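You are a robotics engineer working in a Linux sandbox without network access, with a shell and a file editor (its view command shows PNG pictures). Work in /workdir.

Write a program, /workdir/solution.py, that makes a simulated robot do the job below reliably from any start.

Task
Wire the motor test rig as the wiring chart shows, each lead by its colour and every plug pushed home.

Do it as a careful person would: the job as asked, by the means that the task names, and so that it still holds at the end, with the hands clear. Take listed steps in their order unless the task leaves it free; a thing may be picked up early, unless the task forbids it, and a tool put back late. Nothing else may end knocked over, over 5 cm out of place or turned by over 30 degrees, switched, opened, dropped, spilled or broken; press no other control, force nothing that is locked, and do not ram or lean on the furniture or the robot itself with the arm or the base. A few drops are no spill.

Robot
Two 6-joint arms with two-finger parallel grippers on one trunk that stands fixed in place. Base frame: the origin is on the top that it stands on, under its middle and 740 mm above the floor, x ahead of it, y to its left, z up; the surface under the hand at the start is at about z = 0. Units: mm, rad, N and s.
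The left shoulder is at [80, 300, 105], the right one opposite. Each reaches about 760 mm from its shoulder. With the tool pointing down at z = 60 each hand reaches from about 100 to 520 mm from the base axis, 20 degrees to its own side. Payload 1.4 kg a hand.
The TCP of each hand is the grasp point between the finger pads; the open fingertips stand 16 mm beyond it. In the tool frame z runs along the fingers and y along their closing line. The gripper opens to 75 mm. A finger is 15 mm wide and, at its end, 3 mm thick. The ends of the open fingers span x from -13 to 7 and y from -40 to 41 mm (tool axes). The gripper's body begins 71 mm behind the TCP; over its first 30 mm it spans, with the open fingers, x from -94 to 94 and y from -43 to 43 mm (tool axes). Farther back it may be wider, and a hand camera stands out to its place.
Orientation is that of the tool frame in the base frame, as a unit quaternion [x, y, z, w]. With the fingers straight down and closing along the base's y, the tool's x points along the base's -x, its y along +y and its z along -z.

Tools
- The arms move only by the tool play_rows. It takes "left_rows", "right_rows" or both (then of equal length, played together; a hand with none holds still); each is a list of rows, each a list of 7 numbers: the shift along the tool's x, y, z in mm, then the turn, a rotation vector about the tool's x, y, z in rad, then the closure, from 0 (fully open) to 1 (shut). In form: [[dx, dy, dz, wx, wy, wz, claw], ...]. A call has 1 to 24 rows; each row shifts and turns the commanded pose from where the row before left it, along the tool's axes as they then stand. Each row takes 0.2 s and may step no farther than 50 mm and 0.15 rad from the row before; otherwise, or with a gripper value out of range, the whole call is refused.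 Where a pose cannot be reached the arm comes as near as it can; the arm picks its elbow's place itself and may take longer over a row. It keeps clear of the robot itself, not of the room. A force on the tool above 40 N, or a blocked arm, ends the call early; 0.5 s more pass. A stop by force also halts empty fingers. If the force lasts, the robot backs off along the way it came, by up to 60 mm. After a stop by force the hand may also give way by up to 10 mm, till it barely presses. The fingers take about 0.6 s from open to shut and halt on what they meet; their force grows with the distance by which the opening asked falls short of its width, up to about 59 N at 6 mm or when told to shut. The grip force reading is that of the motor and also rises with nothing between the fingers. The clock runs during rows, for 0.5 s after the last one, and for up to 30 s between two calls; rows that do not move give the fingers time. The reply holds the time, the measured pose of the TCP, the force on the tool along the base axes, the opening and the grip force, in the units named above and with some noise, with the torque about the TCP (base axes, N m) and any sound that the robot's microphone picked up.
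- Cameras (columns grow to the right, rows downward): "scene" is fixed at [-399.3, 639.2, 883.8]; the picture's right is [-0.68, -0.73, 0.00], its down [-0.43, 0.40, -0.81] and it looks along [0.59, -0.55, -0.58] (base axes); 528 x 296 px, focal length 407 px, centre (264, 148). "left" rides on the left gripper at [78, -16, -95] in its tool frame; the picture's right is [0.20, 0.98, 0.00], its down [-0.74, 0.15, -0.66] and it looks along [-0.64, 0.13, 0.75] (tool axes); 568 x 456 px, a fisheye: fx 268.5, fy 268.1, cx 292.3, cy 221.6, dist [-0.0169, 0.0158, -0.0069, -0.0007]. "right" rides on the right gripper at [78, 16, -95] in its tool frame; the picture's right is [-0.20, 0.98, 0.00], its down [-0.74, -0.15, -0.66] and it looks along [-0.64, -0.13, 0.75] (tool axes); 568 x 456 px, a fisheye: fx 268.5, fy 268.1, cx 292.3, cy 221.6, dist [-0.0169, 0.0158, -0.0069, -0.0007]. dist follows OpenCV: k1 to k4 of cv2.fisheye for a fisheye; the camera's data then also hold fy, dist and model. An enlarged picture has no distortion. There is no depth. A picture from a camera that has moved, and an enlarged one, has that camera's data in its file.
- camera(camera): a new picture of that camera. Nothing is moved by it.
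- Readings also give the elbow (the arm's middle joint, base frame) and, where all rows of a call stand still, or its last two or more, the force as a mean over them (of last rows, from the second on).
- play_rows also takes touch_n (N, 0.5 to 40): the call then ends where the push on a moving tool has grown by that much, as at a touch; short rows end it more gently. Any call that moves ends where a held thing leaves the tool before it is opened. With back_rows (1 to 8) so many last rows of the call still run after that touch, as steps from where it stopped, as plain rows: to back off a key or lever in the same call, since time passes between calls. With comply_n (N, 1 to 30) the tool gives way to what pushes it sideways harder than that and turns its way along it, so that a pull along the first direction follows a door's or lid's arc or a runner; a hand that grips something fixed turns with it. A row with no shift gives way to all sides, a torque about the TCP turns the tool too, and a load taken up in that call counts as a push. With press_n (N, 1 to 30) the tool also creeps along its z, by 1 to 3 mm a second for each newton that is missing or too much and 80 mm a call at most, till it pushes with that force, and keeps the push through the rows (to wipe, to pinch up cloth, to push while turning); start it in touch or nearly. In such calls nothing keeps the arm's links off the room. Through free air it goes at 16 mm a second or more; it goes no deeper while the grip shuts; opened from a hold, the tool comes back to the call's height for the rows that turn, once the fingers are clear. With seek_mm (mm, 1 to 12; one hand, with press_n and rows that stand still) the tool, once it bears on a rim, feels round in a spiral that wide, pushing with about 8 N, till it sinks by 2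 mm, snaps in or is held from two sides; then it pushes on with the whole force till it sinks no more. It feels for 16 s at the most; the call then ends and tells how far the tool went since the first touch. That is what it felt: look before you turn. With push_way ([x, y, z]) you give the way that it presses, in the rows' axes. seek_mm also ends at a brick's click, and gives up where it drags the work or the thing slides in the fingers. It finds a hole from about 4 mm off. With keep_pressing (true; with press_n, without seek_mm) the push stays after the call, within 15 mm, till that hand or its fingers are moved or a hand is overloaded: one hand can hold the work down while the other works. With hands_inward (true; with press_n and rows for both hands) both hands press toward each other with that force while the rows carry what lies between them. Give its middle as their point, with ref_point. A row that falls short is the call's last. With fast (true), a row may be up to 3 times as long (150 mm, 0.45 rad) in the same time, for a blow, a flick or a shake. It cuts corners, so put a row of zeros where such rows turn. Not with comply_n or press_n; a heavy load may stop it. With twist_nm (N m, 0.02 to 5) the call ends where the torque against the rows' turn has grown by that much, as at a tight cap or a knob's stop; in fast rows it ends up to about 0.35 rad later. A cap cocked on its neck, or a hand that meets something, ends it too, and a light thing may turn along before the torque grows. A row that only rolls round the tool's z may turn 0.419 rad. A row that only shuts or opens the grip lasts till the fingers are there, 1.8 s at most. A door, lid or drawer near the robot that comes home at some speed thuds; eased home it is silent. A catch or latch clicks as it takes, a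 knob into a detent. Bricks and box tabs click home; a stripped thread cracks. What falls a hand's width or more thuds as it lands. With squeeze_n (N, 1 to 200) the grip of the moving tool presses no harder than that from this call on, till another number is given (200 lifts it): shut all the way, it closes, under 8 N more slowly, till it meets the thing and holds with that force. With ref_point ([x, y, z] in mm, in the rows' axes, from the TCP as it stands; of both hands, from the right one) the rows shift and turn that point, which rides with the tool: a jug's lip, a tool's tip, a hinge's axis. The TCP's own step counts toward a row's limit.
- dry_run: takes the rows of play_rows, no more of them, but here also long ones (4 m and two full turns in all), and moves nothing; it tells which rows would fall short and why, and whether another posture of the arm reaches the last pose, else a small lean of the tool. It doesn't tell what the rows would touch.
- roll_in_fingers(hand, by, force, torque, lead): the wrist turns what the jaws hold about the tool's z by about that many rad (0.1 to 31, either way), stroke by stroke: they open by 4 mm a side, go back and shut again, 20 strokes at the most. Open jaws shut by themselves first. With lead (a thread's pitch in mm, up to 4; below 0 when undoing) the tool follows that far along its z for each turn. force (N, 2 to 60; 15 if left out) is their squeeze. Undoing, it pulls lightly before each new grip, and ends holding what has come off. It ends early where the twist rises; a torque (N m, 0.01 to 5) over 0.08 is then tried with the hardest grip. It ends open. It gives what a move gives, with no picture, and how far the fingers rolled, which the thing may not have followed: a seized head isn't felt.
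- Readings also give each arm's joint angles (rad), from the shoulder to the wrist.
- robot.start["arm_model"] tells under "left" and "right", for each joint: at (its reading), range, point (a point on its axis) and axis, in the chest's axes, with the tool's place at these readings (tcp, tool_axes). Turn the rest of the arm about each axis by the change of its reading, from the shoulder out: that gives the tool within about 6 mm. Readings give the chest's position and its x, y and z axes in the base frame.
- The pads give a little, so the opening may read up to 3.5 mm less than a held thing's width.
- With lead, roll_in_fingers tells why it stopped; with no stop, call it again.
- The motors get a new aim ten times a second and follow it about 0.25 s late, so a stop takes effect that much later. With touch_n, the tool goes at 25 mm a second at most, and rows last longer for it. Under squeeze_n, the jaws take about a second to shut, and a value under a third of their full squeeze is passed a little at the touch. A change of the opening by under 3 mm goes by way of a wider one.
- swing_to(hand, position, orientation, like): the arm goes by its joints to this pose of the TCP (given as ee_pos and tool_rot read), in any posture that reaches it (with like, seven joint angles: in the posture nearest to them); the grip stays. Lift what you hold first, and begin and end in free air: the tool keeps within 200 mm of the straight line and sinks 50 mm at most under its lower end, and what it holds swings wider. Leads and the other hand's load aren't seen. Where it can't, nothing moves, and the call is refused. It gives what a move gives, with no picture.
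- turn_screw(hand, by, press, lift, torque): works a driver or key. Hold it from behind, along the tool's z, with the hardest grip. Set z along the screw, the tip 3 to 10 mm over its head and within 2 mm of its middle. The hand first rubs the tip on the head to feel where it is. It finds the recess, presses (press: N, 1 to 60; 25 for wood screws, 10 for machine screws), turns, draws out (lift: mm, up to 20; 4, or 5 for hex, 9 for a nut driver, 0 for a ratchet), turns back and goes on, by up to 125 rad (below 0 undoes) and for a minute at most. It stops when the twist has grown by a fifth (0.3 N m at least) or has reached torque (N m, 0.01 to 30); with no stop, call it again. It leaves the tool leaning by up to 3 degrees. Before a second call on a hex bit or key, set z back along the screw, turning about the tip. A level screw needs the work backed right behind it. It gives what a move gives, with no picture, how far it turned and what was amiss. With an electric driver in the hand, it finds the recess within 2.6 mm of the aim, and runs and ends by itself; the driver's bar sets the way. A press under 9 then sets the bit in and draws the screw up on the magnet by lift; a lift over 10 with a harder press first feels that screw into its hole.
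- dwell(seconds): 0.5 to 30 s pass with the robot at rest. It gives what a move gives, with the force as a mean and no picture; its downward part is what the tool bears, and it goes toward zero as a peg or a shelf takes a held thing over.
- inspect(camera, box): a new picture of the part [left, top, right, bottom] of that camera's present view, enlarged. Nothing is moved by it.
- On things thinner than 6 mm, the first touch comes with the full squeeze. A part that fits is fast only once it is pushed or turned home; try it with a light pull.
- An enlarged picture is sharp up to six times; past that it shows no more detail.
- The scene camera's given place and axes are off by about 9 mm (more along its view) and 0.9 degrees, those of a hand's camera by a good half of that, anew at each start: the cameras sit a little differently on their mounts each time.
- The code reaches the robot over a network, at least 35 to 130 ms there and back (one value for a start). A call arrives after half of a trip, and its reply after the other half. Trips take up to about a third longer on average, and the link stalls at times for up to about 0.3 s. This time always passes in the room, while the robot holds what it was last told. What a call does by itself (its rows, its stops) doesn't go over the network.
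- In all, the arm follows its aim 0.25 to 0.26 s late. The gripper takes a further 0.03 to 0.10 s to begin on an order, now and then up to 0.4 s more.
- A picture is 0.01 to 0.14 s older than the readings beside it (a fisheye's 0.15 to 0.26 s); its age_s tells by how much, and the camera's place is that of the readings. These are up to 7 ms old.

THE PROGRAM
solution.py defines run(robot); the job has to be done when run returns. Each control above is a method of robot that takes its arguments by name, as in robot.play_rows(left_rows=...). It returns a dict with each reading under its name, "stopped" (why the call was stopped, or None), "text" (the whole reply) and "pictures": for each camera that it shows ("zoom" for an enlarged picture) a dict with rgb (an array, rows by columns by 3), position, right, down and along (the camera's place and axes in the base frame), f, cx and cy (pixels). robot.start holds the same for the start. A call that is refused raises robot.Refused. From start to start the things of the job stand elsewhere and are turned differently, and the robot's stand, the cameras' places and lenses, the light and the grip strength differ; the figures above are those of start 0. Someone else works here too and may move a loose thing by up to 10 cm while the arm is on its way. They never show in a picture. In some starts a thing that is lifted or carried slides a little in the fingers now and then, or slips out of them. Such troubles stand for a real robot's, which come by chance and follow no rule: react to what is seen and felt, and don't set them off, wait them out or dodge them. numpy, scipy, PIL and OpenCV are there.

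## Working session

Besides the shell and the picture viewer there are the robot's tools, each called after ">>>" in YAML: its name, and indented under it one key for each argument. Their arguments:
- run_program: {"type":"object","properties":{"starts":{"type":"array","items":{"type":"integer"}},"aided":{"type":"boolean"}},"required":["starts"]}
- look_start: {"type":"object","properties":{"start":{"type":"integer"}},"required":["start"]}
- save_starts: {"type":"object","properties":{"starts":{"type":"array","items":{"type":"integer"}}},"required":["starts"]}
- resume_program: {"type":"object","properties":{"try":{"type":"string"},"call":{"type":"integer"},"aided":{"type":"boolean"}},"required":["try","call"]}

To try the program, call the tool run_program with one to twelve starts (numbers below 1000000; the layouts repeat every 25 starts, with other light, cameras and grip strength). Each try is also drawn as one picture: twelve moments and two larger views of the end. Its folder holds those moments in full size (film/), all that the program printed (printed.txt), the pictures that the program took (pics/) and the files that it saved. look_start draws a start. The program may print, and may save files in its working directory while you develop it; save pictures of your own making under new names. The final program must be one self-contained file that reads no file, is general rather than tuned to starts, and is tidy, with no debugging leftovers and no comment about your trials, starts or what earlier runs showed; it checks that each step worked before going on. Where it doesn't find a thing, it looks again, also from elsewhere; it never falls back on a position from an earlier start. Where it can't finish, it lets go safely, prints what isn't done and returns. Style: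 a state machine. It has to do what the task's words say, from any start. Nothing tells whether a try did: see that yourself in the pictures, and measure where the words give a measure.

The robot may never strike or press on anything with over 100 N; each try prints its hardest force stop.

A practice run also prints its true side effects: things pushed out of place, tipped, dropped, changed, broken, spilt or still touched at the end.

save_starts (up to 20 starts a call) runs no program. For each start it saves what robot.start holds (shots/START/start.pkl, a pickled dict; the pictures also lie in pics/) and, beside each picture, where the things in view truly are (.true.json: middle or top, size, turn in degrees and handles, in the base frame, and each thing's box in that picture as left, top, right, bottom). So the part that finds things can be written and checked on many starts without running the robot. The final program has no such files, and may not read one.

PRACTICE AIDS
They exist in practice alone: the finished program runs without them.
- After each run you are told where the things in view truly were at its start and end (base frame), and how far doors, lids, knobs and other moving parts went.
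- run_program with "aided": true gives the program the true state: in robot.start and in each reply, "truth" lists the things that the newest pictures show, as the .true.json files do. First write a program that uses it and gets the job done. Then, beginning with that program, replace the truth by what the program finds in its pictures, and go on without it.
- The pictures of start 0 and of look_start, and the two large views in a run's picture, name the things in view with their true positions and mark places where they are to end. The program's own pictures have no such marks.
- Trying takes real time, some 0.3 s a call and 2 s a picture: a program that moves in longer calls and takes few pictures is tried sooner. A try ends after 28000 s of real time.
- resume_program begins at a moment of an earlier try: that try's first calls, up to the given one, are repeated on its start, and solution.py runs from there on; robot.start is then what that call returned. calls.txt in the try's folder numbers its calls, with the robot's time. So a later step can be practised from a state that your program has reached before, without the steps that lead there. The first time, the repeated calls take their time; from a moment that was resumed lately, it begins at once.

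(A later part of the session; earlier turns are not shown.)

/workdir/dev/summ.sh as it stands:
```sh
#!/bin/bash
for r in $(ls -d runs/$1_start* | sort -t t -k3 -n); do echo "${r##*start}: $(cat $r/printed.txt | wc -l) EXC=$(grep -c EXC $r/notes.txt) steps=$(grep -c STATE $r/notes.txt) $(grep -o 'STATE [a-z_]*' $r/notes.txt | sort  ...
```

>>> run_program:
  starts: [153,178,86,88,90,92,94,96,98,100,102,104]
  aided: false

```text
start 153: the program ran to its end; ended at 1053 s after 784 calls; force stops 0; side effects: none; picture: runs/025_start153/film.png
truly, at the start (base frame, mm): red lead middle [230.0, 101.0, 3.0]; red plug middle [348.0, 137.0, 6.0], turned -87.0 degrees; red plug middle [352.0, 77.0, 6.0], turned -87.0 degrees; black lead middle [299.0, 179.0, 3.0]; black plug middle [416.0, 197.0, 6.0], turned -86.0 degrees; black plug middle [420.0, 137.0, 6.0], turned -86.0 degrees; orange lead middle [249.0, -8.0, 3.0]; orange plug middle [340.0, 6.0, 6.0], turned -100.0 degrees; orange plug middle [329.0, -53.0, 6.0], turned -100.0 degrees; yellow lead middle [197.0, -332.0, 3.0]; yellow plug middle [311.0, -321.0, 6.0], turned -100.0 degrees; yellow plug middle [301.0, -380.0, 6.0], turned -100.0 degrees; blue lead middle [331.0, -77.0, 6.0]; blue plug middle [416.0, 7.0, 6.0], turned -95.0 degrees; blue plug middle [411.0, -53.0, 6.0], turned -95.0 degrees; green lead middle [272.0, -162.0, 3.0]
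truly, at the end (base frame, mm): red lead middle [337.0, 110.0, 24.0]; red plug middle [434.0, 245.0, 46.0], turned -90.0 degrees; red plug middle [434.0, -21.0, 46.0], turned -90.0 degrees; black lead middle [343.0, 81.0, 23.0]; black plug middle [434.0, 205.0, 46.0], turned -89.0 degrees; black plug middle [434.0, -61.0, 46.0], turned -90.0 degrees; orange lead middle [346.0, 73.0, 32.0]; orange plug middle [430.0, 117.0, 46.0], turned -90.0 degrees; orange plug middle [430.0, 27.0, 46.0], turned -90.0 degrees; yellow lead middle [349.0, -245.0, 25.0]; yellow plug middle [434.0, -127.0, 46.0], turned -90.0 degrees; yellow plug middle [434.0, -325.0, 46.0], turned -90.0 degrees; blue lead middle [345.0, -289.0, 21.0]; blue plug middle [434.0, -167.0, 46.0], turned -90.0 degrees; blue plug middle [434.0, -405.0, 46.0], turned -91.0 degrees; green lead middle [340.0, -286.0, 22.0]

start 178: the program ran to its end; ended at 1369 s after 971 calls; force stops 1, the hardest at 43 N; side effects: none; picture: runs/025_start178/film.png
truly, at the start (base frame, mm): red lead middle [230.0, 101.0, 3.0]; red plug middle [348.0, 137.0, 6.0], turned -87.0 degrees; red plug middle [352.0, 77.0, 6.0], turned -87.0 degrees; black lead middle [299.0, 179.0, 3.0]; black plug middle [416.0, 197.0, 6.0], turned -86.0 degrees; black plug middle [420.0, 137.0, 6.0], turned -86.0 degrees; orange lead middle [249.0, -8.0, 3.0]; orange plug middle [340.0, 6.0, 6.0], turned -100.0 degrees; orange plug middle [329.0, -53.0, 6.0], turned -100.0 degrees; yellow lead middle [197.0, -332.0, 3.0]; yellow plug middle [311.0, -321.0, 6.0], turned -100.0 degrees; yellow plug middle [301.0, -380.0, 6.0], turned -100.0 degrees; blue lead middle [331.0, -77.0, 6.0]; blue plug middle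 [416.0, 7.0, 6.0], turned -95.0 degrees; blue plug middle [411.0, -53.0, 6.0], turned -95.0 degrees; green lead middle [272.0, -162.0, 3.0]
truly, at the end (base frame, mm): red lead middle [338.0, 111.0, 24.0]; red plug middle [434.0, 245.0, 46.0], turned -90.0 degrees; red plug middle [434.0, -21.0, 46.0], turned -90.0 degrees; black lead middle [339.0, 78.0, 23.0]; black plug middle [434.0, 205.0, 46.0], turned -90.0 degrees; black plug middle [434.0, -61.0, 46.0], turned -90.0 degrees; orange lead middle [354.0, 73.0, 45.0]; orange plug middle [430.0, 117.0, 46.0], turned 91.0 degrees; orange plug middle [430.0, 27.0, 46.0], turned 90.0 degrees; yellow lead middle [338.0, -227.0, 22.0]; yellow plug middle [434.0, -127.0, 46.0], turned -90.0 degrees; yellow plug middle [434.0, -325.0, 46.0], turned -90.0 degrees; blue lead middle [350.0, -299.0, 26.0]; blue plug middle [434.0, -167.0, 46.0], turned -90.0 degrees; blue plug middle [434.0, -405.0, 46.0], turned -90.0 degrees; green lead middle [344.0, -270.0, 28.0]

start 86: the program ran to its end; ended at 916 s after 700 calls; force stops 0; side effects: none; picture: runs/025_start86/film.png
truly, at the start (base frame, mm): red lead middle [202.0, 82.0, 3.0]; red plug middle [288.0, 172.0, 6.0], turned -57.0 degrees; red plug middle [320.0, 122.0, 6.0], turned -57.0 degrees; black lead middle [297.0, 216.0, 3.0]; black plug middle [412.0, 259.0, 6.0], turned -80.0 degrees; black plug middle [422.0, 200.0, 6.0], turned -80.0 degrees; orange lead middle [315.0, 45.0, 3.0]; orange plug middle [405.0, 59.0, 6.0], turned -100.0 degrees; orange plug middle [394.0, 0.0, 6.0], turned -100.0 degrees; yellow lead middle [237.0, -344.0, 3.0]; yellow plug middle [327.0, -273.0, 6.0], turned -67.0 degrees; yellow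 plug middle [350.0, -328.0, 6.0], turned -67.0 degrees; blue lead middle [233.0, -63.0, 3.0]; blue plug middle [353.0, -54.0, 6.0], turned -101.0 degrees; blue plug middle [341.0, -113.0, 6.0], turned -101.0 degrees; green lead middle [290.0, -177.0, 3.0]
truly, at the end (base frame, mm): red lead middle [338.0, 160.0, 23.0]; red plug middle [434.0, 295.0, 46.0], turned -90.0 degrees; red plug middle [434.0, 29.0, 46.0], turned -90.0 degrees; black lead middle [344.0, 126.0, 23.0]; black plug middle [434.0, 255.0, 46.0], turned -90.0 degrees; black plug middle [434.0, -11.0, 46.0], turned -89.0 degrees; orange lead middle [350.0, 123.0, 23.0]; orange plug middle [430.0, 167.0, 46.0], turned -90.0 degrees; orange plug middle [430.0, 77.0, 46.0], turned -90.0 degrees; yellow lead middle [338.0, -186.0, 26.0]; yellow plug middle [434.0, -77.0, 46.0], turned -89.0 degrees; yellow plug middle [434.0, -275.0, 46.0], turned -90.0 degrees; blue lead middle [341.0, -219.0, 27.0]; blue plug middle [434.0, -117.0, 46.0], turned -90.0 degrees; blue plug middle [434.0, -355.0, 46.0], turned -91.0 degrees; green lead middle [341.0, -222.0, 26.0]

start 88: the program ran to its end; ended at 1019 s after 777 calls; force stops 0; side effects: none; picture: runs/025_start88/film.png
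truly, at the start (base frame, mm): red lead middle [249.0, 168.0, 3.0]; red plug middle [372.0, 184.0, 6.0], turned -97.0 degrees; red plug middle [365.0, 124.0, 6.0], turned -97.0 degrees; black lead middle [215.0, 327.0, 3.0]; black plug middle [338.0, 307.0, 6.0], turned -113.0 degrees; black plug middle [314.0, 252.0, 6.0], turned -113.0 degrees; orange lead middle [282.0, 29.0, 3.0]; orange plug middle [360.0, 77.0, 6.0], turned -78.0 degrees; orange plug middle [373.0, 18.0, 6.0], turned -78.0 degrees; yellow lead middle [197.0, -243.0, 4.0]; yellow plug middle [300.0, -190.0, 6.0], turned -75.0 degrees; yellow plug middle [311.0, -254.0, 6.0], turned -81.0 degrees; blue lead middle [237.0, -113.0, 3.0]; blue plug middle [337.0, -47.0, 6.0], turned -71.0 degrees; blue plug middle [356.0, -103.0, 6.0], turned -71.0 degrees; green lead middle [291.0, -208.0, 3.0]
truly, at the end (base frame, mm): red lead middle [338.0, 158.0, 28.0]; red plug middle [434.0, 295.0, 46.0], turned -90.0 degrees; red plug middle [434.0, 29.0, 46.0], turned -90.0 degrees; black lead middle [342.0, 123.0, 24.0]; black plug middle [434.0, 255.0, 46.0], turned -90.0 degrees; black plug middle [434.0, -11.0, 46.0], turned -90.0 degrees; orange lead middle [349.0, 134.0, 30.0]; orange plug middle [430.0, 167.0, 46.0], turned -90.0 degrees; orange plug middle [430.0, 77.0, 46.0], turned -90.0 degrees; yellow lead middle [337.0, -177.0, 25.0]; yellow plug middle [434.0, -77.0, 46.0], turned -90.0 degrees; yellow plug middle [434.0, -275.0, 46.0], turned -90.0 degrees; blue lead middle [347.0, -208.0, 30.0]; blue plug middle [434.0, -117.0, 46.0], turned -90.0 degrees; blue plug middle [434.0, -355.0, 46.0], turned -91.0 degrees; green lead middle [338.0, -235.0, 23.0]

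start 90: the program ran to its end; ended at 746 s after 608 calls; force stops 0; side effects: none; picture: runs/025_start90/film.png
truly, at the start (base frame, mm): red lead middle [214.0, 133.0, 3.0]; red plug middle [329.0, 180.0, 6.0], turned -81.0 degrees; red plug middle [338.0, 121.0, 6.0], turned -83.0 degrees; black lead middle [236.0, 287.0, 3.0]; black plug middle [360.0, 277.0, 6.0], turned -109.0 degrees; black plug middle [340.0, 220.0, 6.0], turned -109.0 degrees; orange lead middle [295.0, 67.0, 3.0]; orange plug middle [386.0, 60.0, 6.0], turned -113.0 degrees; orange plug middle [362.0, 5.0, 6.0], turned -113.0 degrees; yellow lead middle [226.0, -307.0, 3.0]; yellow plug middle [340.0, -291.0, 6.0], turned -98.0 degrees; yellow plug middle [332.0, -351.0, 6.0], turned -98.0 degrees; blue lead middle [286.0, -73.0, 3.0]; blue plug middle [405.0, -65.0, 6.0], turned -101.0 degrees; blue plug middle [394.0, -124.0, 6.0], turned -101.0 degrees; green lead middle [213.0, -223.0, 3.0]
truly, at the end (base frame, mm): red lead middle [339.0, 157.0, 23.0]; red plug middle [434.0, 295.0, 46.0], turned -89.0 degrees; red plug middle [434.0, 29.0, 46.0], turned -90.0 degrees; black lead middle [339.0, 132.0, 25.0]; black plug middle [434.0, 255.0, 46.0], turned -90.0 degrees; black plug middle [434.0, -11.0, 46.0], turned -90.0 degrees; orange lead middle [350.0, 119.0, 24.0]; orange plug middle [430.0, 167.0, 46.0], turned -90.0 degrees; orange plug middle [430.0, 77.0, 46.0], turned -90.0 degrees; yellow lead middle [341.0, -200.0, 32.0]; yellow plug middle [434.0, -77.0, 46.0], turned -89.0 degrees; yellow plug middle [434.0, -275.0, 46.0], turned -89.0 degrees; blue lead middle [340.0, -226.0, 28.0]; blue plug middle [434.0, -117.0, 46.0], turned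 -90.0 degrees; blue plug middle [434.0, -355.0, 46.0], turned -90.0 degrees; green lead middle [338.0, -232.0, 27.0]

start 92: the program ran to its end; ended at 846 s after 667 calls; force stops 0; side effects: none; picture: runs/025_start92/film.png
truly, at the start (base frame, mm): red lead middle [200.0, 134.0, 3.0]; red plug middle [323.0, 114.0, 6.0], turned -113.0 degrees; red plug middle [299.0, 59.0, 6.0], turned -113.0 degrees; black lead middle [251.0, 294.0, 3.0]; black plug middle [373.0, 273.0, 6.0], turned -114.0 degrees; black plug middle [349.0, 218.0, 6.0], turned -114.0 degrees; orange lead middle [310.0, -29.0, 3.0]; orange plug middle [377.0, 34.0, 6.0], turned -66.0 degrees; orange plug middle [401.0, -21.0, 6.0], turned -66.0 degrees; yellow lead middle [302.0, -366.0, 3.0]; yellow plug middle [417.0, -367.0, 6.0], turned -106.0 degrees; yellow plug middle [401.0, -425.0, 6.0], turned -106.0 degrees; blue lead middle [299.0, -121.0, 3.0]; blue plug middle [413.0, -87.0, 6.0], turned -88.0 degrees; blue plug middle [415.0, -147.0, 6.0], turned -88.0 degrees; green lead middle [219.0, -182.0, 3.0]
truly, at the end (base frame, mm): red lead middle [337.0, 112.0, 24.0]; red plug middle [434.0, 245.0, 46.0], turned -90.0 degrees; red plug middle [434.0, -21.0, 46.0], turned -90.0 degrees; black lead middle [339.0, 74.0, 22.0]; black plug middle [434.0, 205.0, 46.0], turned -90.0 degrees; black plug middle [434.0, -61.0, 46.0], turned -90.0 degrees; orange lead middle [351.0, 62.0, 26.0]; orange plug middle [430.0, 117.0, 46.0], turned -90.0 degrees; orange plug middle [430.0, 27.0, 46.0], turned -90.0 degrees; yellow lead middle [348.0, -254.0, 30.0]; yellow plug middle [434.0, -127.0, 46.0], turned -89.0 degrees; yellow plug middle [434.0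, -325.0, 46.0], turned -89.0 degrees; blue lead middle [338.0, -291.0, 25.0]; blue plug middle [434.0, -167.0, 46.0], turned -90.0 degrees; blue plug middle [434.0, -405.0, 46.0], turned -90.0 degrees; green lead middle [337.0, -285.0, 26.0]

start 94: the program ran to its end; ended at 1034 s after 782 calls; force stops 0; side effects: none; picture: runs/025_start94/film.png
truly, at the start (base frame, mm): red lead middle [173.0, 35.0, 3.0]; red plug middle [295.0, 60.0, 6.0], turned -93.0 degrees; red plug middle [292.0, 0.0, 6.0], turned -93.0 degrees; black lead middle [257.0, 105.0, 3.0]; black plug middle [381.0, 119.0, 6.0], turned -98.0 degrees; black plug middle [373.0, 60.0, 6.0], turned -98.0 degrees; orange lead middle [244.0, -67.0, 3.0]; orange plug middle [330.0, -35.0, 6.0], turned -89.0 degrees; orange plug middle [331.0, -95.0, 6.0], turned -89.0 degrees; yellow lead middle [267.0, -380.0, 3.0]; yellow plug middle [381.0, -379.0, 6.0], turned -100.0 degrees; yellow plug middle [366.0, -437.0, 6.0], turned -105.0 degrees; blue lead middle [244.0, -197.0, 3.0]; blue plug middle [344.0, -131.0, 6.0], turned -71.0 degrees; blue plug middle [363.0, -188.0, 6.0], turned -71.0 degrees; green lead middle [211.0, -252.0, 5.0]
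truly, at the end (base frame, mm): red lead middle [337.0, 61.0, 23.0]; red plug middle [434.0, 195.0, 46.0], turned -89.0 degrees; red plug middle [434.0, -71.0, 46.0], turned -90.0 degrees; black lead middle [343.0, 28.0, 24.0]; black plug middle [434.0, 155.0, 46.0], turned -90.0 degrees; black plug middle [434.0, -111.0, 46.0], turned -90.0 degrees; orange lead middle [347.0, 23.0, 32.0]; orange plug middle [430.0, 68.0, 46.0], turned -90.0 degrees; orange plug middle [430.0, -23.0, 46.0], turned -90.0 degrees; yellow lead middle [340.0, -283.0, 23.0]; yellow plug middle [434.0, -177.0, 46.0], turned -90.0 degrees; yellow plug middle [434.0, -375.0, 46.0], turned -90.0 degrees; blue lead middle [339.0, -335.0, 23.0]; blue plug middle [434.0, -217.0, 46.0], turned -90.0 degrees; blue plug middle [434.0, -455.0, 46.0], turned -90.0 degrees; green lead middle [350.0, -340.0, 35.0]

start 96: the program ran to its end; ended at 1821 s after 1279 calls; force stops 0; side effects: none; picture: runs/025_start96/film.png
truly, at the start (base frame, mm): red lead middle [209.0, 157.0, 3.0]; red plug middle [332.0, 134.0, 6.0], turned -115.0 degrees; red plug middle [307.0, 79.0, 6.0], turned -115.0 degrees; black lead middle [274.0, 283.0, 3.0]; black plug middle [398.0, 270.0, 6.0], turned -113.0 degrees; black plug middle [374.0, 215.0, 6.0], turned -113.0 degrees; orange lead middle [284.0, -13.0, 3.0]; orange plug middle [368.0, 22.0, 6.0], turned -86.0 degrees; orange plug middle [372.0, -38.0, 6.0], turned -86.0 degrees; yellow lead middle [259.0, -317.0, 3.0]; yellow plug middle [373.0, -330.0, 6.0], turned -112.0 degrees; yellow plug middle [350.0, -386.0, 6.0], turned -112.0 degrees; blue lead middle [252.0, -142.0, 3.0]; blue plug middle [372.0, -112.0, 6.0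], turned -82.0 degrees; blue plug middle [360.0, -154.0, 6.0], turned -79.0 degrees; green lead middle [295.0, -235.0, 3.0]
truly, at the end (base frame, mm): red lead middle [338.0, 115.0, 23.0]; red plug middle [434.0, 245.0, 46.0], turned -90.0 degrees; red plug middle [434.0, -21.0, 46.0], turned -90.0 degrees; black lead middle [345.0, 74.0, 27.0]; black plug middle [434.0, -61.0, 46.0], turned -90.0 degrees; black plug middle [434.0, 205.0, 46.0], turned -90.0 degrees; orange lead middle [317.0, 75.0, 24.0]; orange plug middle [296.0, -5.0, 8.0], turned -120.0 degrees; orange plug middle [430.0, 117.0, 46.0], turned -90.0 degrees; yellow lead middle [340.0, -231.0, 22.0]; yellow plug middle [434.0, -127.0, 46.0], turned -90.0 degrees; yellow plug middle [434.0, -325.0, 46.0], turned -90.0 degrees; blue lead middle [338.0, -285.0, 23.0]; blue plug middle [434.0, -167.0, 46.0], turned -90.0 degrees; blue plug middle [434.0, -405.0, 46.0], turned -90.0 degrees; green lead middle [356.0, -286.0, 29.0]
Not done: the red plug in supply + was not seen to be home.
Not done: the red plug in controller + was not seen to be home.
Not done: the black plug in supply - was not seen to be home.
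Not done: the black plug in controller - was not seen to be home.
Not done: the orange plug in tester OUT was not seen to be home.
Not done: the orange lead is not in controller IN.
Not done: the yellow plug in controller A was not seen to be home.
Not done: the yellow plug in motor 1 was not seen to be home.
Not done: the blue plug in controller B was not seen to be home.
Not done: the blue plug in motor 3 was not seen to be home.
Not done: the green plug in controller C was not seen to be home.
Not done: the green plug in motor 2 was not seen to be home.

start 98: the program ran to its end; ended at 953 s after 723 calls; force stops 0; side effects: none; picture: runs/025_start98/film.png
truly, at the start (base frame, mm): red lead middle [165.0, 142.0, 3.0]; red plug middle [289.0, 152.0, 6.0], turned -99.0 degrees; red plug middle [279.0, 93.0, 6.0], turned -99.0 degrees; black lead middle [209.0, 288.0, 3.0]; black plug middle [334.0, 290.0, 6.0], turned -103.0 degrees; black plug middle [320.0, 232.0, 6.0], turned -103.0 degrees; orange lead middle [239.0, 25.0, 4.0]; orange plug middle [329.0, 48.0, 6.0], turned -95.0 degrees; orange plug middle [321.0, -12.0, 6.0], turned -94.0 degrees; yellow lead middle [281.0, -362.0, 3.0]; yellow plug middle [365.0, -285.0, 6.0], turned -63.0 degrees; yellow plug middle [393.0, -338.0, 6.0], turned -63.0 degrees; blue lead middle [295.0, -14.0, 3.0]; blue plug middle [409.0, 15.0, 6.0], turned -91.0 degrees; blue plug middle [411.0, -45.0, 6.0], turned -92.0 degrees; green lead middle [311.0, -223.0, 3.0]
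truly, at the end (base frame, mm): red lead middle [339.0, 162.0, 21.0]; red plug middle [434.0, 295.0, 46.0], turned -90.0 degrees; red plug middle [434.0, 29.0, 46.0], turned -90.0 degrees; black lead middle [338.0, 124.0, 24.0]; black plug middle [434.0, 255.0, 46.0], turned -90.0 degrees; black plug middle [434.0, -11.0, 46.0], turned -90.0 degrees; orange lead middle [347.0, 123.0, 30.0]; orange plug middle [430.0, 167.0, 46.0], turned -90.0 degrees; orange plug middle [430.0, 77.0, 46.0], turned -90.0 degrees; yellow lead middle [338.0, -188.0, 25.0]; yellow plug middle [434.0, -77.0, 46.0], turned -90.0 degrees; yellow plug middle [434.0, -275.0, 46.0], turned -90.0 degrees; blue lead middle [337.0, -234.0, 28.0]; blue plug middle [434.0, -117.0, 46.0], turned -90.0 degrees; blue plug middle [434.0, -355.0, 46.0], turned -90.0 degrees; green lead middle [342.0, -226.0, 23.0]

start 100: the program ran to its end; ended at 930 s after 715 calls; force stops 0; side effects: none; picture: runs/025_start100/film.png
truly, at the start (base frame, mm): red lead middle [291.0, 144.0, 4.0]; red plug middle [415.0, 137.0, 6.0], turned -107.0 degrees; red plug middle [396.0, 80.0, 6.0], turned -109.0 degrees; black lead middle [224.0, 207.0, 3.0]; black plug middle [335.0, 275.0, 6.0], turned -69.0 degrees; black plug middle [341.0, 216.0, 6.0], turned -70.0 degrees; orange lead middle [252.0, -19.0, 4.0]; orange plug middle [327.0, 34.0, 6.0], turned -74.0 degrees; orange plug middle [343.0, -24.0, 6.0], turned -76.0 degrees; yellow lead middle [247.0, -370.0, 4.0]; yellow plug middle [355.0, -356.0, 6.0], turned -96.0 degrees; yellow plug middle [357.0, -408.0, 6.0], turned -98.0 degrees; blue lead middle [244.0, -95.0, 5.0]; blue plug middle [359.0, -104.0, 6.0],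 turned -107.0 degrees; blue plug middle [348.0, -161.0, 6.0], turned -109.0 degrees; green lead middle [260.0, -315.0, 3.0]
truly, at the end (base frame, mm): red lead middle [338.0, 114.0, 23.0]; red plug middle [434.0, 245.0, 46.0], turned -90.0 degrees; red plug middle [434.0, -21.0, 46.0], turned -90.0 degrees; black lead middle [338.0, 76.0, 24.0]; black plug middle [434.0, 205.0, 46.0], turned -90.0 degrees; black plug middle [434.0, -61.0, 46.0], turned -90.0 degrees; orange lead middle [350.0, 63.0, 25.0]; orange plug middle [430.0, 117.0, 46.0], turned -90.0 degrees; orange plug middle [430.0, 27.0, 46.0], turned -90.0 degrees; yellow lead middle [341.0, -241.0, 24.0]; yellow plug middle [434.0, -127.0, 46.0], turned -90.0 degrees; yellow plug middle [434.0, -325.0, 46.0], turned -90.0 degrees; blue lead middle [337.0, -286.0, 25.0]; blue plug middle [434.0, -167.0, 46.0], turned -90.0 degrees; blue plug middle [434.0, -405.0, 46.0], turned -90.0 degrees; green lead middle [340.0, -275.0, 23.0]

start 102: the program ran to its end; ended at 887 s after 678 calls; force stops 0; side effects: none; picture: runs/025_start102/film.png
truly, at the start (base frame, mm): red lead middle [277.0, -16.0, 3.0]; red plug middle [400.0, 2.0, 6.0], turned -96.0 degrees; red plug middle [394.0, -58.0, 6.0], turned -96.0 degrees; black lead middle [223.0, 160.0, 3.0]; black plug middle [347.0, 175.0, 6.0], turned -97.0 degrees; black plug middle [340.0, 116.0, 6.0], turned -97.0 degrees; orange lead middle [253.0, -146.0, 4.0]; orange plug middle [336.0, -99.0, 6.0], turned -76.0 degrees; orange plug middle [339.0, -153.0, 7.0], turned -73.0 degrees; yellow lead middle [285.0, -506.0, 3.0]; yellow plug middle [384.0, -449.0, 6.0], turned -75.0 degrees; yellow plug middle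 [399.0, -507.0, 6.0], turned -75.0 degrees; blue lead middle [300.0, -217.0, 4.0]; blue plug middle [417.0, -217.0, 6.0], turned -102.0 degrees; blue plug middle [406.0, -275.0, 6.0], turned -105.0 degrees; green lead middle [255.0, -333.0, 3.0]
truly, at the end (base frame, mm): red lead middle [342.0, 7.0, 22.0]; red plug middle [434.0, 145.0, 46.0], turned -90.0 degrees; red plug middle [434.0, -121.0, 46.0], turned -90.0 degrees; black lead middle [338.0, -22.0, 25.0]; black plug middle [434.0, 105.0, 46.0], turned -90.0 degrees; black plug middle [434.0, -161.0, 46.0], turned -90.0 degrees; orange lead middle [349.0, -36.0, 27.0]; orange plug middle [430.0, 18.0, 46.0], turned -90.0 degrees; orange plug middle [430.0, -73.0, 46.0], turned -90.0 degrees; yellow lead middle [336.0, -328.0, 26.0]; yellow plug middle [434.0, -227.0, 46.0], turned -90.0 degrees; yellow plug middle [434.0, -425.0, 46.0], turned -90.0 degrees; blue lead middle [338.0, -385.0, 25.0]; blue plug middle [434.0, -267.0, 46.0], turned -90.0 degrees; green lead middle [338.0, -384.0, 22.0]; green plug middle [434.0, -307.0, 46.0], turned -90.0 degrees

start 104: the program ran to its end; ended at 1057 s after 817 calls; force stops 0; side effects: none; picture: runs/025_start104/film.png
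truly, at the start (base frame, mm): red lead middle [195.0, 58.0, 3.0]; red plug middle [318.0, 80.0, 6.0], turned -94.0 degrees; red plug middle [314.0, 20.0, 6.0], turned -94.0 degrees; black lead middle [288.0, 238.0, 3.0]; black plug middle [413.0, 223.0, 6.0], turned -114.0 degrees; black plug middle [389.0, 168.0, 6.0], turned -114.0 degrees; orange lead middle [298.0, -56.0, 3.0]; orange plug middle [386.0, -33.0, 6.0], turned -95.0 degrees; orange plug middle [381.0, -93.0, 6.0], turned -95.0 degrees; yellow lead middle [248.0, -407.0, 3.0]; yellow plug middle [360.0, -384.0, 6.0], turned -94.0 degrees; yellow plug middle [357.0, -444.0, 6.0], turned -94.0 degrees; blue lead middle [288.0, -132.0, 3.0]; blue plug middle [408.0, -141.0, 6.0], turned -109.0 degrees; blue plug middle [388.0, -198.0, 6.0], turned -109.0 degrees; green lead middle [231.0, -221.0, 3.0]
truly, at the end (base frame, mm): red lead middle [339.0, 64.0, 22.0]; red plug middle [434.0, 195.0, 46.0], turned -90.0 degrees; red plug middle [434.0, -71.0, 46.0], turned -90.0 degrees; black lead middle [343.0, 43.0, 26.0]; black plug middle [434.0, 155.0, 46.0], turned -90.0 degrees; black plug middle [434.0, -111.0, 46.0], turned -91.0 degrees; orange lead middle [351.0, 27.0, 24.0]; orange plug middle [430.0, 68.0, 46.0], turned -90.0 degrees; orange plug middle [430.0, -23.0, 46.0], turned -90.0 degrees; yellow lead middle [365.0, -266.0, 40.0]; yellow plug middle [434.0, -177.0, 46.0], turned -90.0 degrees; yellow plug middle [434.0, -375.0, 46.0], turned -90.0 degrees; blue lead middle [348.0, -341.0, 31.0]; blue plug middle [434.0, -217.0, 46.0], turned -89.0 degrees; blue plug middle [434.0, -455.0, 46.0], turned -90.0 degrees; green lead middle [347.0, -321.0, 24.0]
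```

```bash
cd /workdir; dev/summ.sh 025; cat dev/att.py | head -30; python3 dev/att.py 025_start96 | cut -c1-200 | tail -60
```

```text
86: 0 EXC=0 steps=174 approach=15 let_go=3 push=13 release=13 set_down=3 unplug=1 
88: 0 EXC=0 steps=192 approach=16 let_go=4 push=15 release=13 set_down=4 unplug=1 
90: 0 EXC=0 steps=142 approach=12 push=13 release=12 
92: 0 EXC=0 steps=167 approach=15 let_go=3 push=12 release=12 set_down=3 
94: 0 EXC=0 steps=191 approach=15 let_go=3 push=14 release=14 set_down=3 unplug=2 
96: 12 EXC=0 steps=330 approach=24 let_go=13 push=35 put_back=2 release=13 search=1 set_down=11 unplug=2 
98: 0 EXC=0 steps=176 approach=16 let_go=4 push=13 release=12 set_down=4 
100: 0 EXC=0 steps=176 approach=15 let_go=3 push=13 release=13 set_down=3 unplug=1 
102: 0 EXC=0 steps=171 approach=16 let_go=4 push=12 release=12 set_down=4 
104: 0 EXC=0 steps=209 approach=18 let_go=6 push=14 release=14 set_down=6 unplug=2 
153: 0 EXC=0 steps=199 approach=17 let_go=5 push=14 release=14 set_down=5 unplug=2 
178: 0 EXC=0 steps=248 approach=22 let_go=10 push=19 release=13 set_down=9 unplug=1 
# one line per attempt
import sys,re
for run in sys.argv[1:]:
    print('==',run); cur=None
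    def flush():
        global cur
        if cur: print(cur['head'],cur.get('hover',''),cur.get('way',''),cur.get('past',''),' '.join(cur['st']),cur.get('res',''),cur.get('stop',''))
        cur=None
    for l in open(f'/workdir/runs/{run}/notes.txt'):
        w=l.split()
        if len(w)<4 or not w[0].isdigit(): continue
        if w[3]=='EXC': print('EXC',w[0])
        if w[3]=='STATE':
            if w[4]=='approach':
                flush(); j=''.join(x[0] if k==0 else x for k,x in enumerate(l.split('STOP')[0].split()[6:])); cur=dict(head=f"{w[0]:>4} {w[2]} {w[5][:3]} {j:4}",st=[])
            elif w[4] in('look_again','choose'): flush()
            elif w[4] in('search','inspect','survey'): flush(); print('    ',w[0],w[4]) if int(w[0])>30 else 0
            elif cur and w[4] not in('grasp','lift','carry','check_grip','line_up'): cur['st'].append(w[4])
        if not cur and w[3]=='seated' and ('-' in w[6][1:3]+w[7][:1] and float(re.findall(r'-?[\d.]+',' '.join(w[6:]))[0])<-0.8): print('       ',' '.join(w[4:]))
        if not cur: continue
        if 'STOP' in l and 'stop' not in cur: cur['stop']='STOP@'+w[0]+' '+l.split('STOP')[1].split(':')[1][-28:].strip()[:40]
        num=[float(x) for x in re.findall(r'-?\d+\.?\d*(?:e-?\d+)?',' '.join(w[4:]).split('STOP')[0])]
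        if w[3]=='hover': cur['hover']=f"({num[0]:.0f},{num[1]:.0f},{num[2]:.0f}) h{num[3]:.0f} s{num[4]:.0f} {num[6]:.1f}"
        if w[3]=='way': cur['way']=f"w{num[0]:.0f}{'' if w[5]=='True' else 'cable'}{'' if w[6]=='True' else '*'}@{num[1]:.0f}"
        if w[3]=='past' and num[3]>0: cur['past']=f"out{num[3]:.0f}"
        if w[3]=='shut': cur['st'].append(f"W{num[3]:.1f}")
        if w[3]=='spot': cur['st'].append(f"->({num[1]:.0f},{num[2]:.0f})")
        if w[3]=='in' and num[6]<0.62: cur['st'].append('nofit')
        if w[3]=='seated': num=num[-6:]; cur['res']=f"gap{-num[0]:.1f} {num[2]:.1f}"
    flush()
== 025_start96
  53 r blu m3   (-74,-397,6) h11 s-1 0.9 w0@-20  W9.9 push release gap0.1 0.7 
  90 r blu cB   (-97,-385,6) h56 s-1 0.9 w0@-20  W9.9 push release gap-0.2 0.7 
 130 r yel cA   (-62,-579,6) h-17 s-1 0.9 w0@-20  W9.9 push release gap-0.3 0.7 
 177 r ora N    (-59,-282,6) h4 s0 0.9 w0*@-19  W11.0 set_down ->(-105,-260) let_go  
 239 r yel m1   (-61,-665,6) h-66 s0 0.9 w0@-20  W9.9 push release gap-0.1 0.7 
 278 r blu m3   (-62,-543,6) h-25 s-1 0.9 w0@-20  W9.9 push release gap0.1 0.7 
 317 r gre m2   (-13,-500,6) h-29 s0 0.9 w9@-20  W9.9 push release gap-0.1 0.7 
 356 r ora N    (-99,-266,6) h-7 s0 0.8 w0*@-19  W11.0 set_down ->(-105,-300) let_go  
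 383 l red N    (-127,-170,6) h-24 s-1 0.9 w0*@-20  W9.9 set_down ->(-80,-190) let_go  
 407 l red c+   (-80,-189,6) h0 s-1 0.9 w0@-20  W9.9 push release gap-0.3 0.8 
 451 l red s+   (-98,-103,6) h36 s0 0.9 w0@-20  W9.9 push release gap0.1 0.7 
 489 l bla c-   (-53,-34,-2) h-13 s-23 0.5 w10@-18  W9.9 nofit push nofit push nofit set_down put_back let_go  
 551 l bla c-   (-30,-40,5) h12 s0 0.8 w0@-20  W9.9 push release gap-0.8 0.8 
 607 l bla s-   (-125,-136,7) h86 s-18 0.7 w9*@-18  W10.4 set_down ->(-80,-110) let_go  
 631 l bla s-   (-79,-114,5) h77 s-21 0.8 w4@-18  W9.9 nofit push nofit push nofit set_down put_back let_go  
 695 l bla s-   (-72,-119,6) h75 s-25 0.7 w4@-18  W9.9 push release gap-0.1 0.8 
 734 l ora cIN  (-88,-311,6) h-17 s0 0.9 w0@-19  W11.0 push release gap0.4 0.8 
 780 r gre cC   (-31,-473,6) h55 s-1 0.9 w4@-20  W9.9 push release gap-0.1 0.7 
     812 search
 865 l ora tOUT (-58,-144,7) h32 s-7 0.8 w0@-18  W10.7 push release gap-0.1 0.8 
 902 l ora cIN  (-55,-240,6) h-30 s1 0.9 w0@-19  W10.7 push push push push push push set_down ->(-155,-230) let_go  
1020 l ora cIN  (-122,-250,11) h-11 s-1 0.9 w1@-19 out13 W15.4 give_up_grasp let_go  
1040 l ora cIN  (-122,-251,11) h-11 s-3 0.9 w8@-18  W15.1 give_up_grasp let_go  
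1060 l ora cIN  (-121,-252,11) h-12 s-1 0.9 w14@-19  W11.0 push push push push push push set_down ->(-55,-180) let_go  
1173 l ora cIN  (-58,-180,8) h4 s-4 0.8 w1@-18  W10.7 push push push push push push set_down ->(-155,-230) let_go  
```

```bash
cd /workdir && awk '$1>=730 && $1<=1010' runs/025_start96/notes.txt | grep -v "STATE\|crossed\|options\|  way\| over " | cut -c1-170 | head -120
```

```text
734 1074s l seen orange [(0.9, array([ -89., -312.,    6.]), -19, -1), (0.34, array([ -61., -231.,   -3.]), -7, -28)] 
734 1074s l seen green [(0.94, array([ -33., -473.,    8.]), 56, 2)] 
734 1074s l missing ['orange'] 
739 1083s l hover [ -87.97 -311.34    6.07] -17 0 0.84 0.95 239 254 [ 0.81  0.93 -0.01] 
739 1083s l way 0.1 True True [-18.66  -0.    -4.7 ] 
739 1083s l past [0. 0. 0.] out 0 
744 1088s l low [ 1.51  0.46 -0.1 ] 0.94 59 202 err [ 1.49  0.35 -3.65] 
746 1091s l shut err [-0.01  0.65  0.36] 11.0 
750 1096s l in hand [ 3.03  0.   -0.36  0.    1.    0.  ] 0.86 11.0 
753 1100s l miss [6.38 1.57 0.19] [-0.12 -0.84 -0.27] 
754 1101s l miss [-0.28  1.39 -0.35] [0.02 0.31 0.34] 
755 1102s l miss [-1.05 -0.89  0.2 ] [ 0.01  0.2  -0.01] 
756 1103s l miss [-0.08  0.26  0.29] [0.09 0.21 0.12] 
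757 1104s l push 2 short 3.5 [ 3.5  -0.14 -0.97 -0.04 -0.39 -0.27] [0.3, -2.0, 1.9] False 
758 1106s l push 4 short 2.1 [ 2.13 -0.49  0.22 -0.23 -0.44 -0.07] [-0.9, -2.9, 0.8] False 
759 1107s l push 7 short 1.2 [ 1.23 -0.5   0.06 -0.23 -0.55 -0.07] [-7.0, 2.6, -2.4] False 
760 1109s l push 10 short -0.7 [-0.75 -0.61 -0.13 -0.2  -0.19 -0.19] [-10.7, 2.4, -4.0] False 
761 1110s l push 13 short -2.4 [-2.42 -0.48 -0.45 -0.39  0.05 -0.37] [-11.6, 1.1, -1.3] False 
762 1112s l push 16 short -6.0 [-5.96 -0.43 -0.81 -0.26  1.35 -0.83] [-8.5, -3.2, -2.9] True 
763 1114s l pushed [-7.06 -0.54 -1.2  -0.4   1.23 -0.76] [-16.0, 1.0, -5.1] True 
769 1122s l seated controller IN [-0.4  0. ] 0.82 193 yaw 0 1.0 
780 1139s r seen orange [(0.45, array([ -58., -232.,    4.]), 4, -13)] 
780 1139s r seen green [(0.93, array([ -31., -474.,    6.]), 55, -1)] 
780 1139s r missing ['orange'] 
785 1145s r hover [ -30.83 -473.38    5.61] 55 -1 0.98 0.95 97 165 [0.41 0.18 0.06] 
785 1145s r way 3.8 True True [-19.73   0.    -4.7 ] 
785 1145s r past [ 4.46 -5.4  -0.  ] out 0 
790 1151s r low [-1.15  0.37  0.61] 0.98 45 152 err [-1.17  0.49 -1.97] 
792 1154s r shut err [-0.07  0.13  0.65] 9.9 
796 1159s r in hand [ 5.92  0.   -0.01 -0.   -2.   -0.  ] 0.81 9.9 
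799 1162s r miss [ 5.59 -0.95  1.58] [ 0.01 -0.34 -0.19] 
800 1163s r miss [-0.03  0.64  0.02] [ 0.2   0.13 -0.02] 
801 1164s r push 2 short 11.1 [11.11  1.35  0.3  -0.42  0.03  0.05] [-3.2, -0.9, -1.0] False 
802 1166s r push 4 short 8.0 [ 7.99  0.27 -0.14 -0.31  0.13  0.08] [-3.8, -0.4, -1.7] False 
803 1168s r push 7 short 3.7 [ 3.68  0.48 -0.57 -0.15  0.49  0.36] [-5.9, -1.1, -2.9] False 
804 1170s r push 10 short 1.0 [ 0.97  0.51 -0.83 -0.01  0.48  0.28] [-8.0, -0.7, -0.7] False 
805 1171s r push 13 short -4.7 [-4.74  0.54 -1.32 -0.03  1.2   0.39] [-14.2, -0.7, -6.4] True 
806 1173s r pushed [-5.32  0.55 -1.6  -0.05  1.31  0.5 ] [-16.6, -1.5, -5.0] True 
812 1182s r seated controller C [0.05 0.  ] 0.7 88 yaw 0 1.0 
818 1189s r seen orange [(0.56, array([ -58., -236.,    6.]), -25, 0), (0.28, array([ -11., -204.,   26.]), 99, -49)] 
827 1201s l seen orange [(0.68, array([ -60., -235.,    9.]), -24, 13), (0.29, array([-159., -234.,   72.]), 179, 26)] 
838 1217s r seen orange [(0.51, array([ -58., -236.,    6.]), -25, 0), (0.44, array([ -77., -257.,   15.]), -76, 14)] 
841 1225s r seated controller IN [0.05 0.  ] 0.82 190 yaw 0 1.0 
847 1232s r took [-0.18 -0.51  0.18 -0.1   0.27 -0.27] True 
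849 1236s r pull 5 [ 3.82 -1.33  1.12 -0.29 -0.09 -0.44] {'snap'} 
850 1237s r pull 9 [35.08  5.79  9.33  1.6  -7.66 -2.54] {'snap', 'pop'} 
851 1239s r spot 1.2 [ -55.  -140.     6.2] 0 
865 1262s l seen orange [(0.84, array([ -58., -145.,    6.]), 31, -8), (0.69, array([ -62., -249.,    6.]), -35, 0), (0.26, array([-118., -212.,   -3.]), -39, -28)] 
870 1268s l hover [ -58.1  -144.04    6.74] 32 -7 0.94 0.84 127 177 [-0.32  0.64  1.15] 
870 1268s l way 0.0 True True [-18.09   0.02  -4.66] 
870 1268s l past [0. 0. 0.] out 0 
875 1273s l low [ 2.61  0.6  -0.53] 0.71 39 88 err [ 1.57  0.7  -3.75] 
877 1276s l shut err [0.22 0.95 0.19] 10.7 
881 1281s l in hand [-0.04  0.   -0.38 -0.   -1.   -0.  ] 0.87 10.7 
884 1284s l miss [ 4.45  0.08 -0.19] [ 0.26 -0.03 -0.13] 
885 1286s l push 2 short 5.8 [ 5.81  0.37  0.36 -0.27 -0.07  0.27] [-3.5, 2.0, -0.9] False 
886 1287s l push 4 short 4.2 [ 4.24  0.38  0.38 -0.13  0.13  0.2 ] [-5.3, 2.5, -0.1] False 
887 1289s l push 7 short 3.0 [ 3.03 -0.11 -0.51 -0.21 -0.09  0.41] [-3.1, -3.3, 2.8] False 
888 1290s l push 10 short 0.8 [ 0.77 -0.27 -0.55 -0.61  0.12  0.15] [-13.9, 3.7, -1.4] False 
889 1292s l push 13 short -3.2 [-3.17 -0.25 -0.79 -0.17  0.97 -0.08] [-10.7, 2.1, -2.6] True 
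890 1294s l pushed [-3.86 -0.26 -1.5  -0.24  1.08 -0.23] [-15.3, 2.7, -4.4] True 
896 1302s l seated tester OUT [0.05 0.  ] 0.78 145 yaw 0 1.0 
902 1309s l seen orange [(0.73, array([ -56., -240.,    6.]), -30, 0), (0.28, array([ -63., -243.,    9.]), -25, -37)] 
907 1315s l hover [ -54.74 -239.66    5.88] -30 1 0.71 0.95 118 155 [ 1.17  1.08 -0.12] 
907 1315s l way 0.1 True True [-18.77   0.03  -4.7 ] 
907 1315s l past [0. 0. 0.] out 0 
912 1321s l low [ 0.2  -0.14  1.04] 0.85 50 103 err [-1.02 -0.37 -3.78] 
914 1324s l shut err [-0.99 -0.03 -0.61] 10.7 
918 1329s l in hand [ 0.01  0.   -0.85  0.    1.    0.  ] 0.87 10.7 
921 1332s l miss [ 7.56 -2.28  1.68] [-0.42 -0.31 -0.08] 
924 1334s l miss [-0.03  0.08  0.85] [-0.22 -0.09  0.2 ] 
925 1335s l miss [-0.26  0.19  0.28] [-0.21  0.06  0.21] 
926 1336s l push 2 short 4.9 [ 4.93  0.14 -0.75  0.45 -0.21 -0.07] [-3.7, 2.7, -1.0] False 
927 1338s l push 4 short 4.1 [ 4.11 -0.08 -0.84  0.13 -0.44  0.19] [-5.5, 3.0, -1.3] False 
928 1339s l push 7 short 3.5 [ 3.51 -0.43 -1.27  0.24 -0.44 -0.13] [-3.6, -0.9, 1.1] False 
929 1341s l push 10 short 2.5 [ 2.5  -0.85 -1.19 -0.1  -0.44 -0.23] [-12.3, 2.1, 0.0] False 
930 1342s l push 13 short 1.4 [ 1.41 -0.95 -1.4  -0.1  -0.22 -0.24] [-9.8, -3.2, 5.4] False 
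931 1344s l push 16 short 0.7 [ 0.71 -1.35 -1.42 -0.18  0.03 -0.38] [-14.7, -1.9, 4.4] False 
931 1344s l pushed [ 0.71 -1.35 -1.42 -0.18  0.03 -0.38] [-14.7, -1.9, 4.4] False 
935 1350s l in hand [ 0.01  0.   -1.1   0.    1.    0.  ] 0.86 10.7 
938 1353s l miss [ 3.8   0.74 -1.89] [ 0.57 -0.33 -0.3 ] 
941 1355s l miss [ 1.1  -0.41  0.5 ] [-0.18  0.12  0.2 ] 
942 1357s l push 2 short 5.5 [ 5.47 -0.1   0.45 -0.16 -0.27  0.09] [-3.9, 2.6, -0.7] False 
943 1358s l push 4 short 4.2 [ 4.19 -0.28  0.57 -0.02 -0.16  0.01] [0.3, -3.6, 1.2] False 
944 1360s l push 7 short 3.6 [ 3.58 -0.47  0.54 -0.13 -0.16 -0.02] [-4.6, -1.7, 1.4] False 
945 1361s l push 10 short 2.6 [ 2.57 -0.7   0.06 -0.17 -0.06  0.08] [-3.1, -4.4, 2.6] False 
946 1363s l push 13 short 1.5 [ 1.49 -0.74 -0.05 -0.39 -0.17  0.02] [-9.1, -4.0, 6.2] False 
947 1365s l push 16 short 0.7 [ 0.71 -1.36  0.16 -0.35  0.19 -0.1 ] [-13.3, -1.9, 2.9] False 
947 1365s l pushed [ 0.71 -1.36  0.16 -0.35  0.19 -0.1 ] [-13.3, -1.9, 2.9] False 
951 1371s l in hand [ 0.01  0.   -1.1   0.    1.    0.  ] 0.85 10.7 
954 1374s l miss [ 4.29 -0.18 -0.87] [-0.06 -0.02 -0.16] 
955 1375s l miss [ 0.29 -0.25  0.42] [-0.06  0.07  0.19] 
956 1377s l push 2 short 5.2 [ 5.16  0.65  0.24  0.01 -0.09  0.33] [-2.8, 0.4, 0.8] False 
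957 1378s l push 4 short 4.1 [ 4.13  0.73  0.46 -0.15 -0.56  0.05] [-2.5, 0.8, 0.9] False 
958 1380s l push 7 short 3.4 [ 3.37  0.36  0.37 -0.07 -0.31  0.19] [-7.1, 2.4, 0.3] False 
959 1381s l push 10 short 2.5 [ 2.46  0.54  0.27 -0.15 -0.1   0.05] [-11.4, 1.3, 0.6] False 
960 1383s l push 13 short 1.3 [ 1.26 -0.02 -0.13 -0.29 -0.32  0.12] [-14.4, -1.1, 2.3] False 
961 1384s l push 16 short 0.4 [ 0.39 -0.02 -0.3   0.02 -0.21 -0.14] [-16.0, -0.4, 3.2] False 
961 1384s l pushed [ 0.39 -0.02 -0.3   0.02 -0.21 -0.14] [-16.0, -0.4, 3.2] False 
965 1391s l in hand [ 0.01  0.   -1.1   0.    1.    0.  ] 0.86 10.7 
968 1394s l miss [ 3.81 -0.19 -0.77] [ 0.15  0.23 -0.21] 
969 1396s l push 2 short 5.5 [ 5.53  0.1   0.95 -0.33 -0.38  0.13] [-3.0, 2.8, -1.6] False 
970 1397s l push 4 short 4.3 [ 4.31 -0.04  1.16 -0.37 -0.39  0.23] [-5.3, 2.4, -0.7] False 
971 1398s l push 7 short 3.6 [ 3.63 -0.2   0.57 -0.33 -0.54  0.13] [-8.5, 2.7, -0.1] False 
972 1400s l push 10 short 2.5 [ 2.52 -0.42  0.48 -0.41 -0.43 -0.02] [-12.5, 4.2, -1.5] False 
973 1402s l push 13 short 1.4 [ 1.43 -0.71  0.37 -0.48 -0.4   0.19] [-16.4, 4.4, 0.3] False 
974 1403s l push 16 short 0.5 [ 0.54 -1.18  0.47 -0.53 -0.4  -0.05] [-13.7, -2.5, 2.7] False 
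974 1403s l pushed [ 0.54 -1.18  0.47 -0.53 -0.4  -0.05] [-13.7, -2.5, 2.7] False 
978 1410s l in hand [ 0.01  0.   -1.1   0.    1.    0.  ] 0.85 10.7 
981 1413s l miss [ 4.41  0.73 -0.64] [-0.07 -0.36  0.2 ] 
982 1414s l miss [-0.27 -0.61  1.04] [ 0.09 -0.27  0.  ] 
983 1415s l miss [0.16 0.15 0.66] [-0.16  0.09  0.05] 
984 1416s l push 2 short 4.9 [ 4.92  0.05 -0.74  0.08  0.18 -0.  ] [-3.7, 2.3, -0.8] False 
985 1418s l push 4 short 4.1 [ 4.11  0.76 -0.11  0.12 -0.18  0.25] [-7.1, 3.2, -1.5] False 
986 1419s l push 7 short 3.3 [ 3.32  0.26 -0.5   0.15 -0.19  0.14] [-8.5, 0.6, -0.7] False 
987 1421s l push 10 short 2.2 [ 2.22  0.56 -0.79  0.04 -0.19  0.1 ] [-12.5, 3.1, 0.6] False 
988 1423s l push 13 short 1.1 [ 1.11 -0.13 -1.2  -0.11 -0.2   0.18] [-16.4, 3.1, -0.8] False 
989 1424s l push 16 short 0.4 [ 0.44 -0.31 -1.31  0.07  0.27 -0.01] [-19.5, 3.8, 1.3] False 
989 1424s l pushed [ 0.44 -0.31 -1.31  0.07  0.27 -0.01] [-19.5, 3.8, 1.3] False 
993 1430s l in hand [ 0.01  0.   -1.1   0.    1.    0.  ] 0.87 10.7 
```

```bash
cd /workdir && cat dev/sheet.py; grep -n "inspect\|camera" runs/025_start96/calls.txt | awk '{print $1,$NF}' | sed 's/^[0-9]*://' | awk '$1>=745 && $1<=1010' | tr '\n' ';'
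```

```text
# sheet.py run n1 n2 ... | a-b   [-c cols] [-w width] [-k zoom|wide]
import sys,glob,argparse,os
from PIL import Image, ImageDraw
p=argparse.ArgumentParser();p.add_argument('run');p.add_argument('n',nargs='+');p.add_argument('-c',type=int,default=4);p.add_argument('-w',type=int,default=380);p.add_argument('-k',default='');p.add_argument('-o',default='/workdir/tmp/a.png')
p.add_argument('-f',type=int,default=0);p.add_argument('-m',type=int,default=16);p.add_argument('-t',type=float,default=0)
a=p.parse_args()
files=sorted((f for f in glob.glob(f'/workdir/runs/{a.run}/pics/*.png') if not os.path.basename(f).startswith('000')),key=lambda f:int(os.path.basename(f).split('_')[0]))
nums=[int(l.split()[0]) for l in open(f'/workdir/runs/{a.run}/calls.txt') if l.split()[-1] in('camera','inspect')]
fs=dict(zip(nums,files))
if a.n==['over']: a.n=[str(n) for n in sorted({int(l.split()[0]) for l in open(f'/workdir/runs/{a.run}/notes.txt') if ' over ' in l})][a.f:a.f+a.m]
if a.k: fs={n:f for n,f in fs.items() if ('zoom' in f)==(a.k=='zoom')}
sel=[]
for n in a.n:
    if '-' in n: lo,hi=map(int,n.split('-')); sel+=[k for k in sorted(fs) if lo<=k<=hi]
    else: sel.append(max(k for k in fs if k<=int(n)))
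ims=[]
for k in sel:
    im=Image.open(fs[k]).convert('RGB'); im=im if 'scene' in fs[k] else im.rotate(180); im=im.crop((0,int(a.t*im.height),im.width,im.height)) if 'zoom' not in fs[k] else im; im=im.resize((a.w,int(im.height*a.w/im.width)),Image.LANCZOS)
    ImageDraw.Draw(im).text((3,3),f'{k} '+os.path.basename(fs[k]).split('_')[1][:-4],fill=(255,255,0)); ims.append(im)
h=max(i.height for i in ims); W=Image.new('RGB',(a.w*min(a.c,len(ims)),h*((len(ims)+a.c-1)//a.c)))
for k,i in enumerate(ims): W.paste(i,(k%a.c*a.w,k//a.c*h))
W.save(a.o)
749 camera;750 inspect;752 camera;753 inspect;768 camera;769 inspect;774 camera;776 camera;778 camera;780 camera;782 camera;784 camera;785 inspect;789 camera;790 inspect;795 camera;796 inspect;798 camera;799 inspect;811 camera;812 inspect;814 camera;816 camera;818 camera;823 camera;825 camera;827 camera;832 camera;834 camera;836 camera;838 camera;840 camera;841 inspect;843 camera;844 inspect;853 camera;861 camera;863 camera;865 camera;867 camera;869 camera;870 inspect;874 camera;875 inspect;880 camera;881 inspect;883 camera;884 inspect;895 camera;896 inspect;898 camera;900 camera;902 camera;904 camera;906 camera;907 inspect;911 camera;912 inspect;917 camera;918 inspect;920 camera;921 inspect;923 camera;924 inspect;934 camera;935 inspect;937 camera;938 inspect;940 camera;941 inspect;950 camera;951 inspect;953 camera;954 inspect;964 camera;965 inspect;967 camera;968 inspect;977 camera;978 inspect;980 camera;981 inspect;992 camera;993 inspect;995 camera;996 inspect;998 camera;999 inspect;
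```

```bash
cd /workdir && python3 dev/sheet.py 025_start96 750 753 769 841 881 884 896 907 912 918 921 938 1060 1085 1200 1230 -c 4 -w 380
```

```text
(no output)
```

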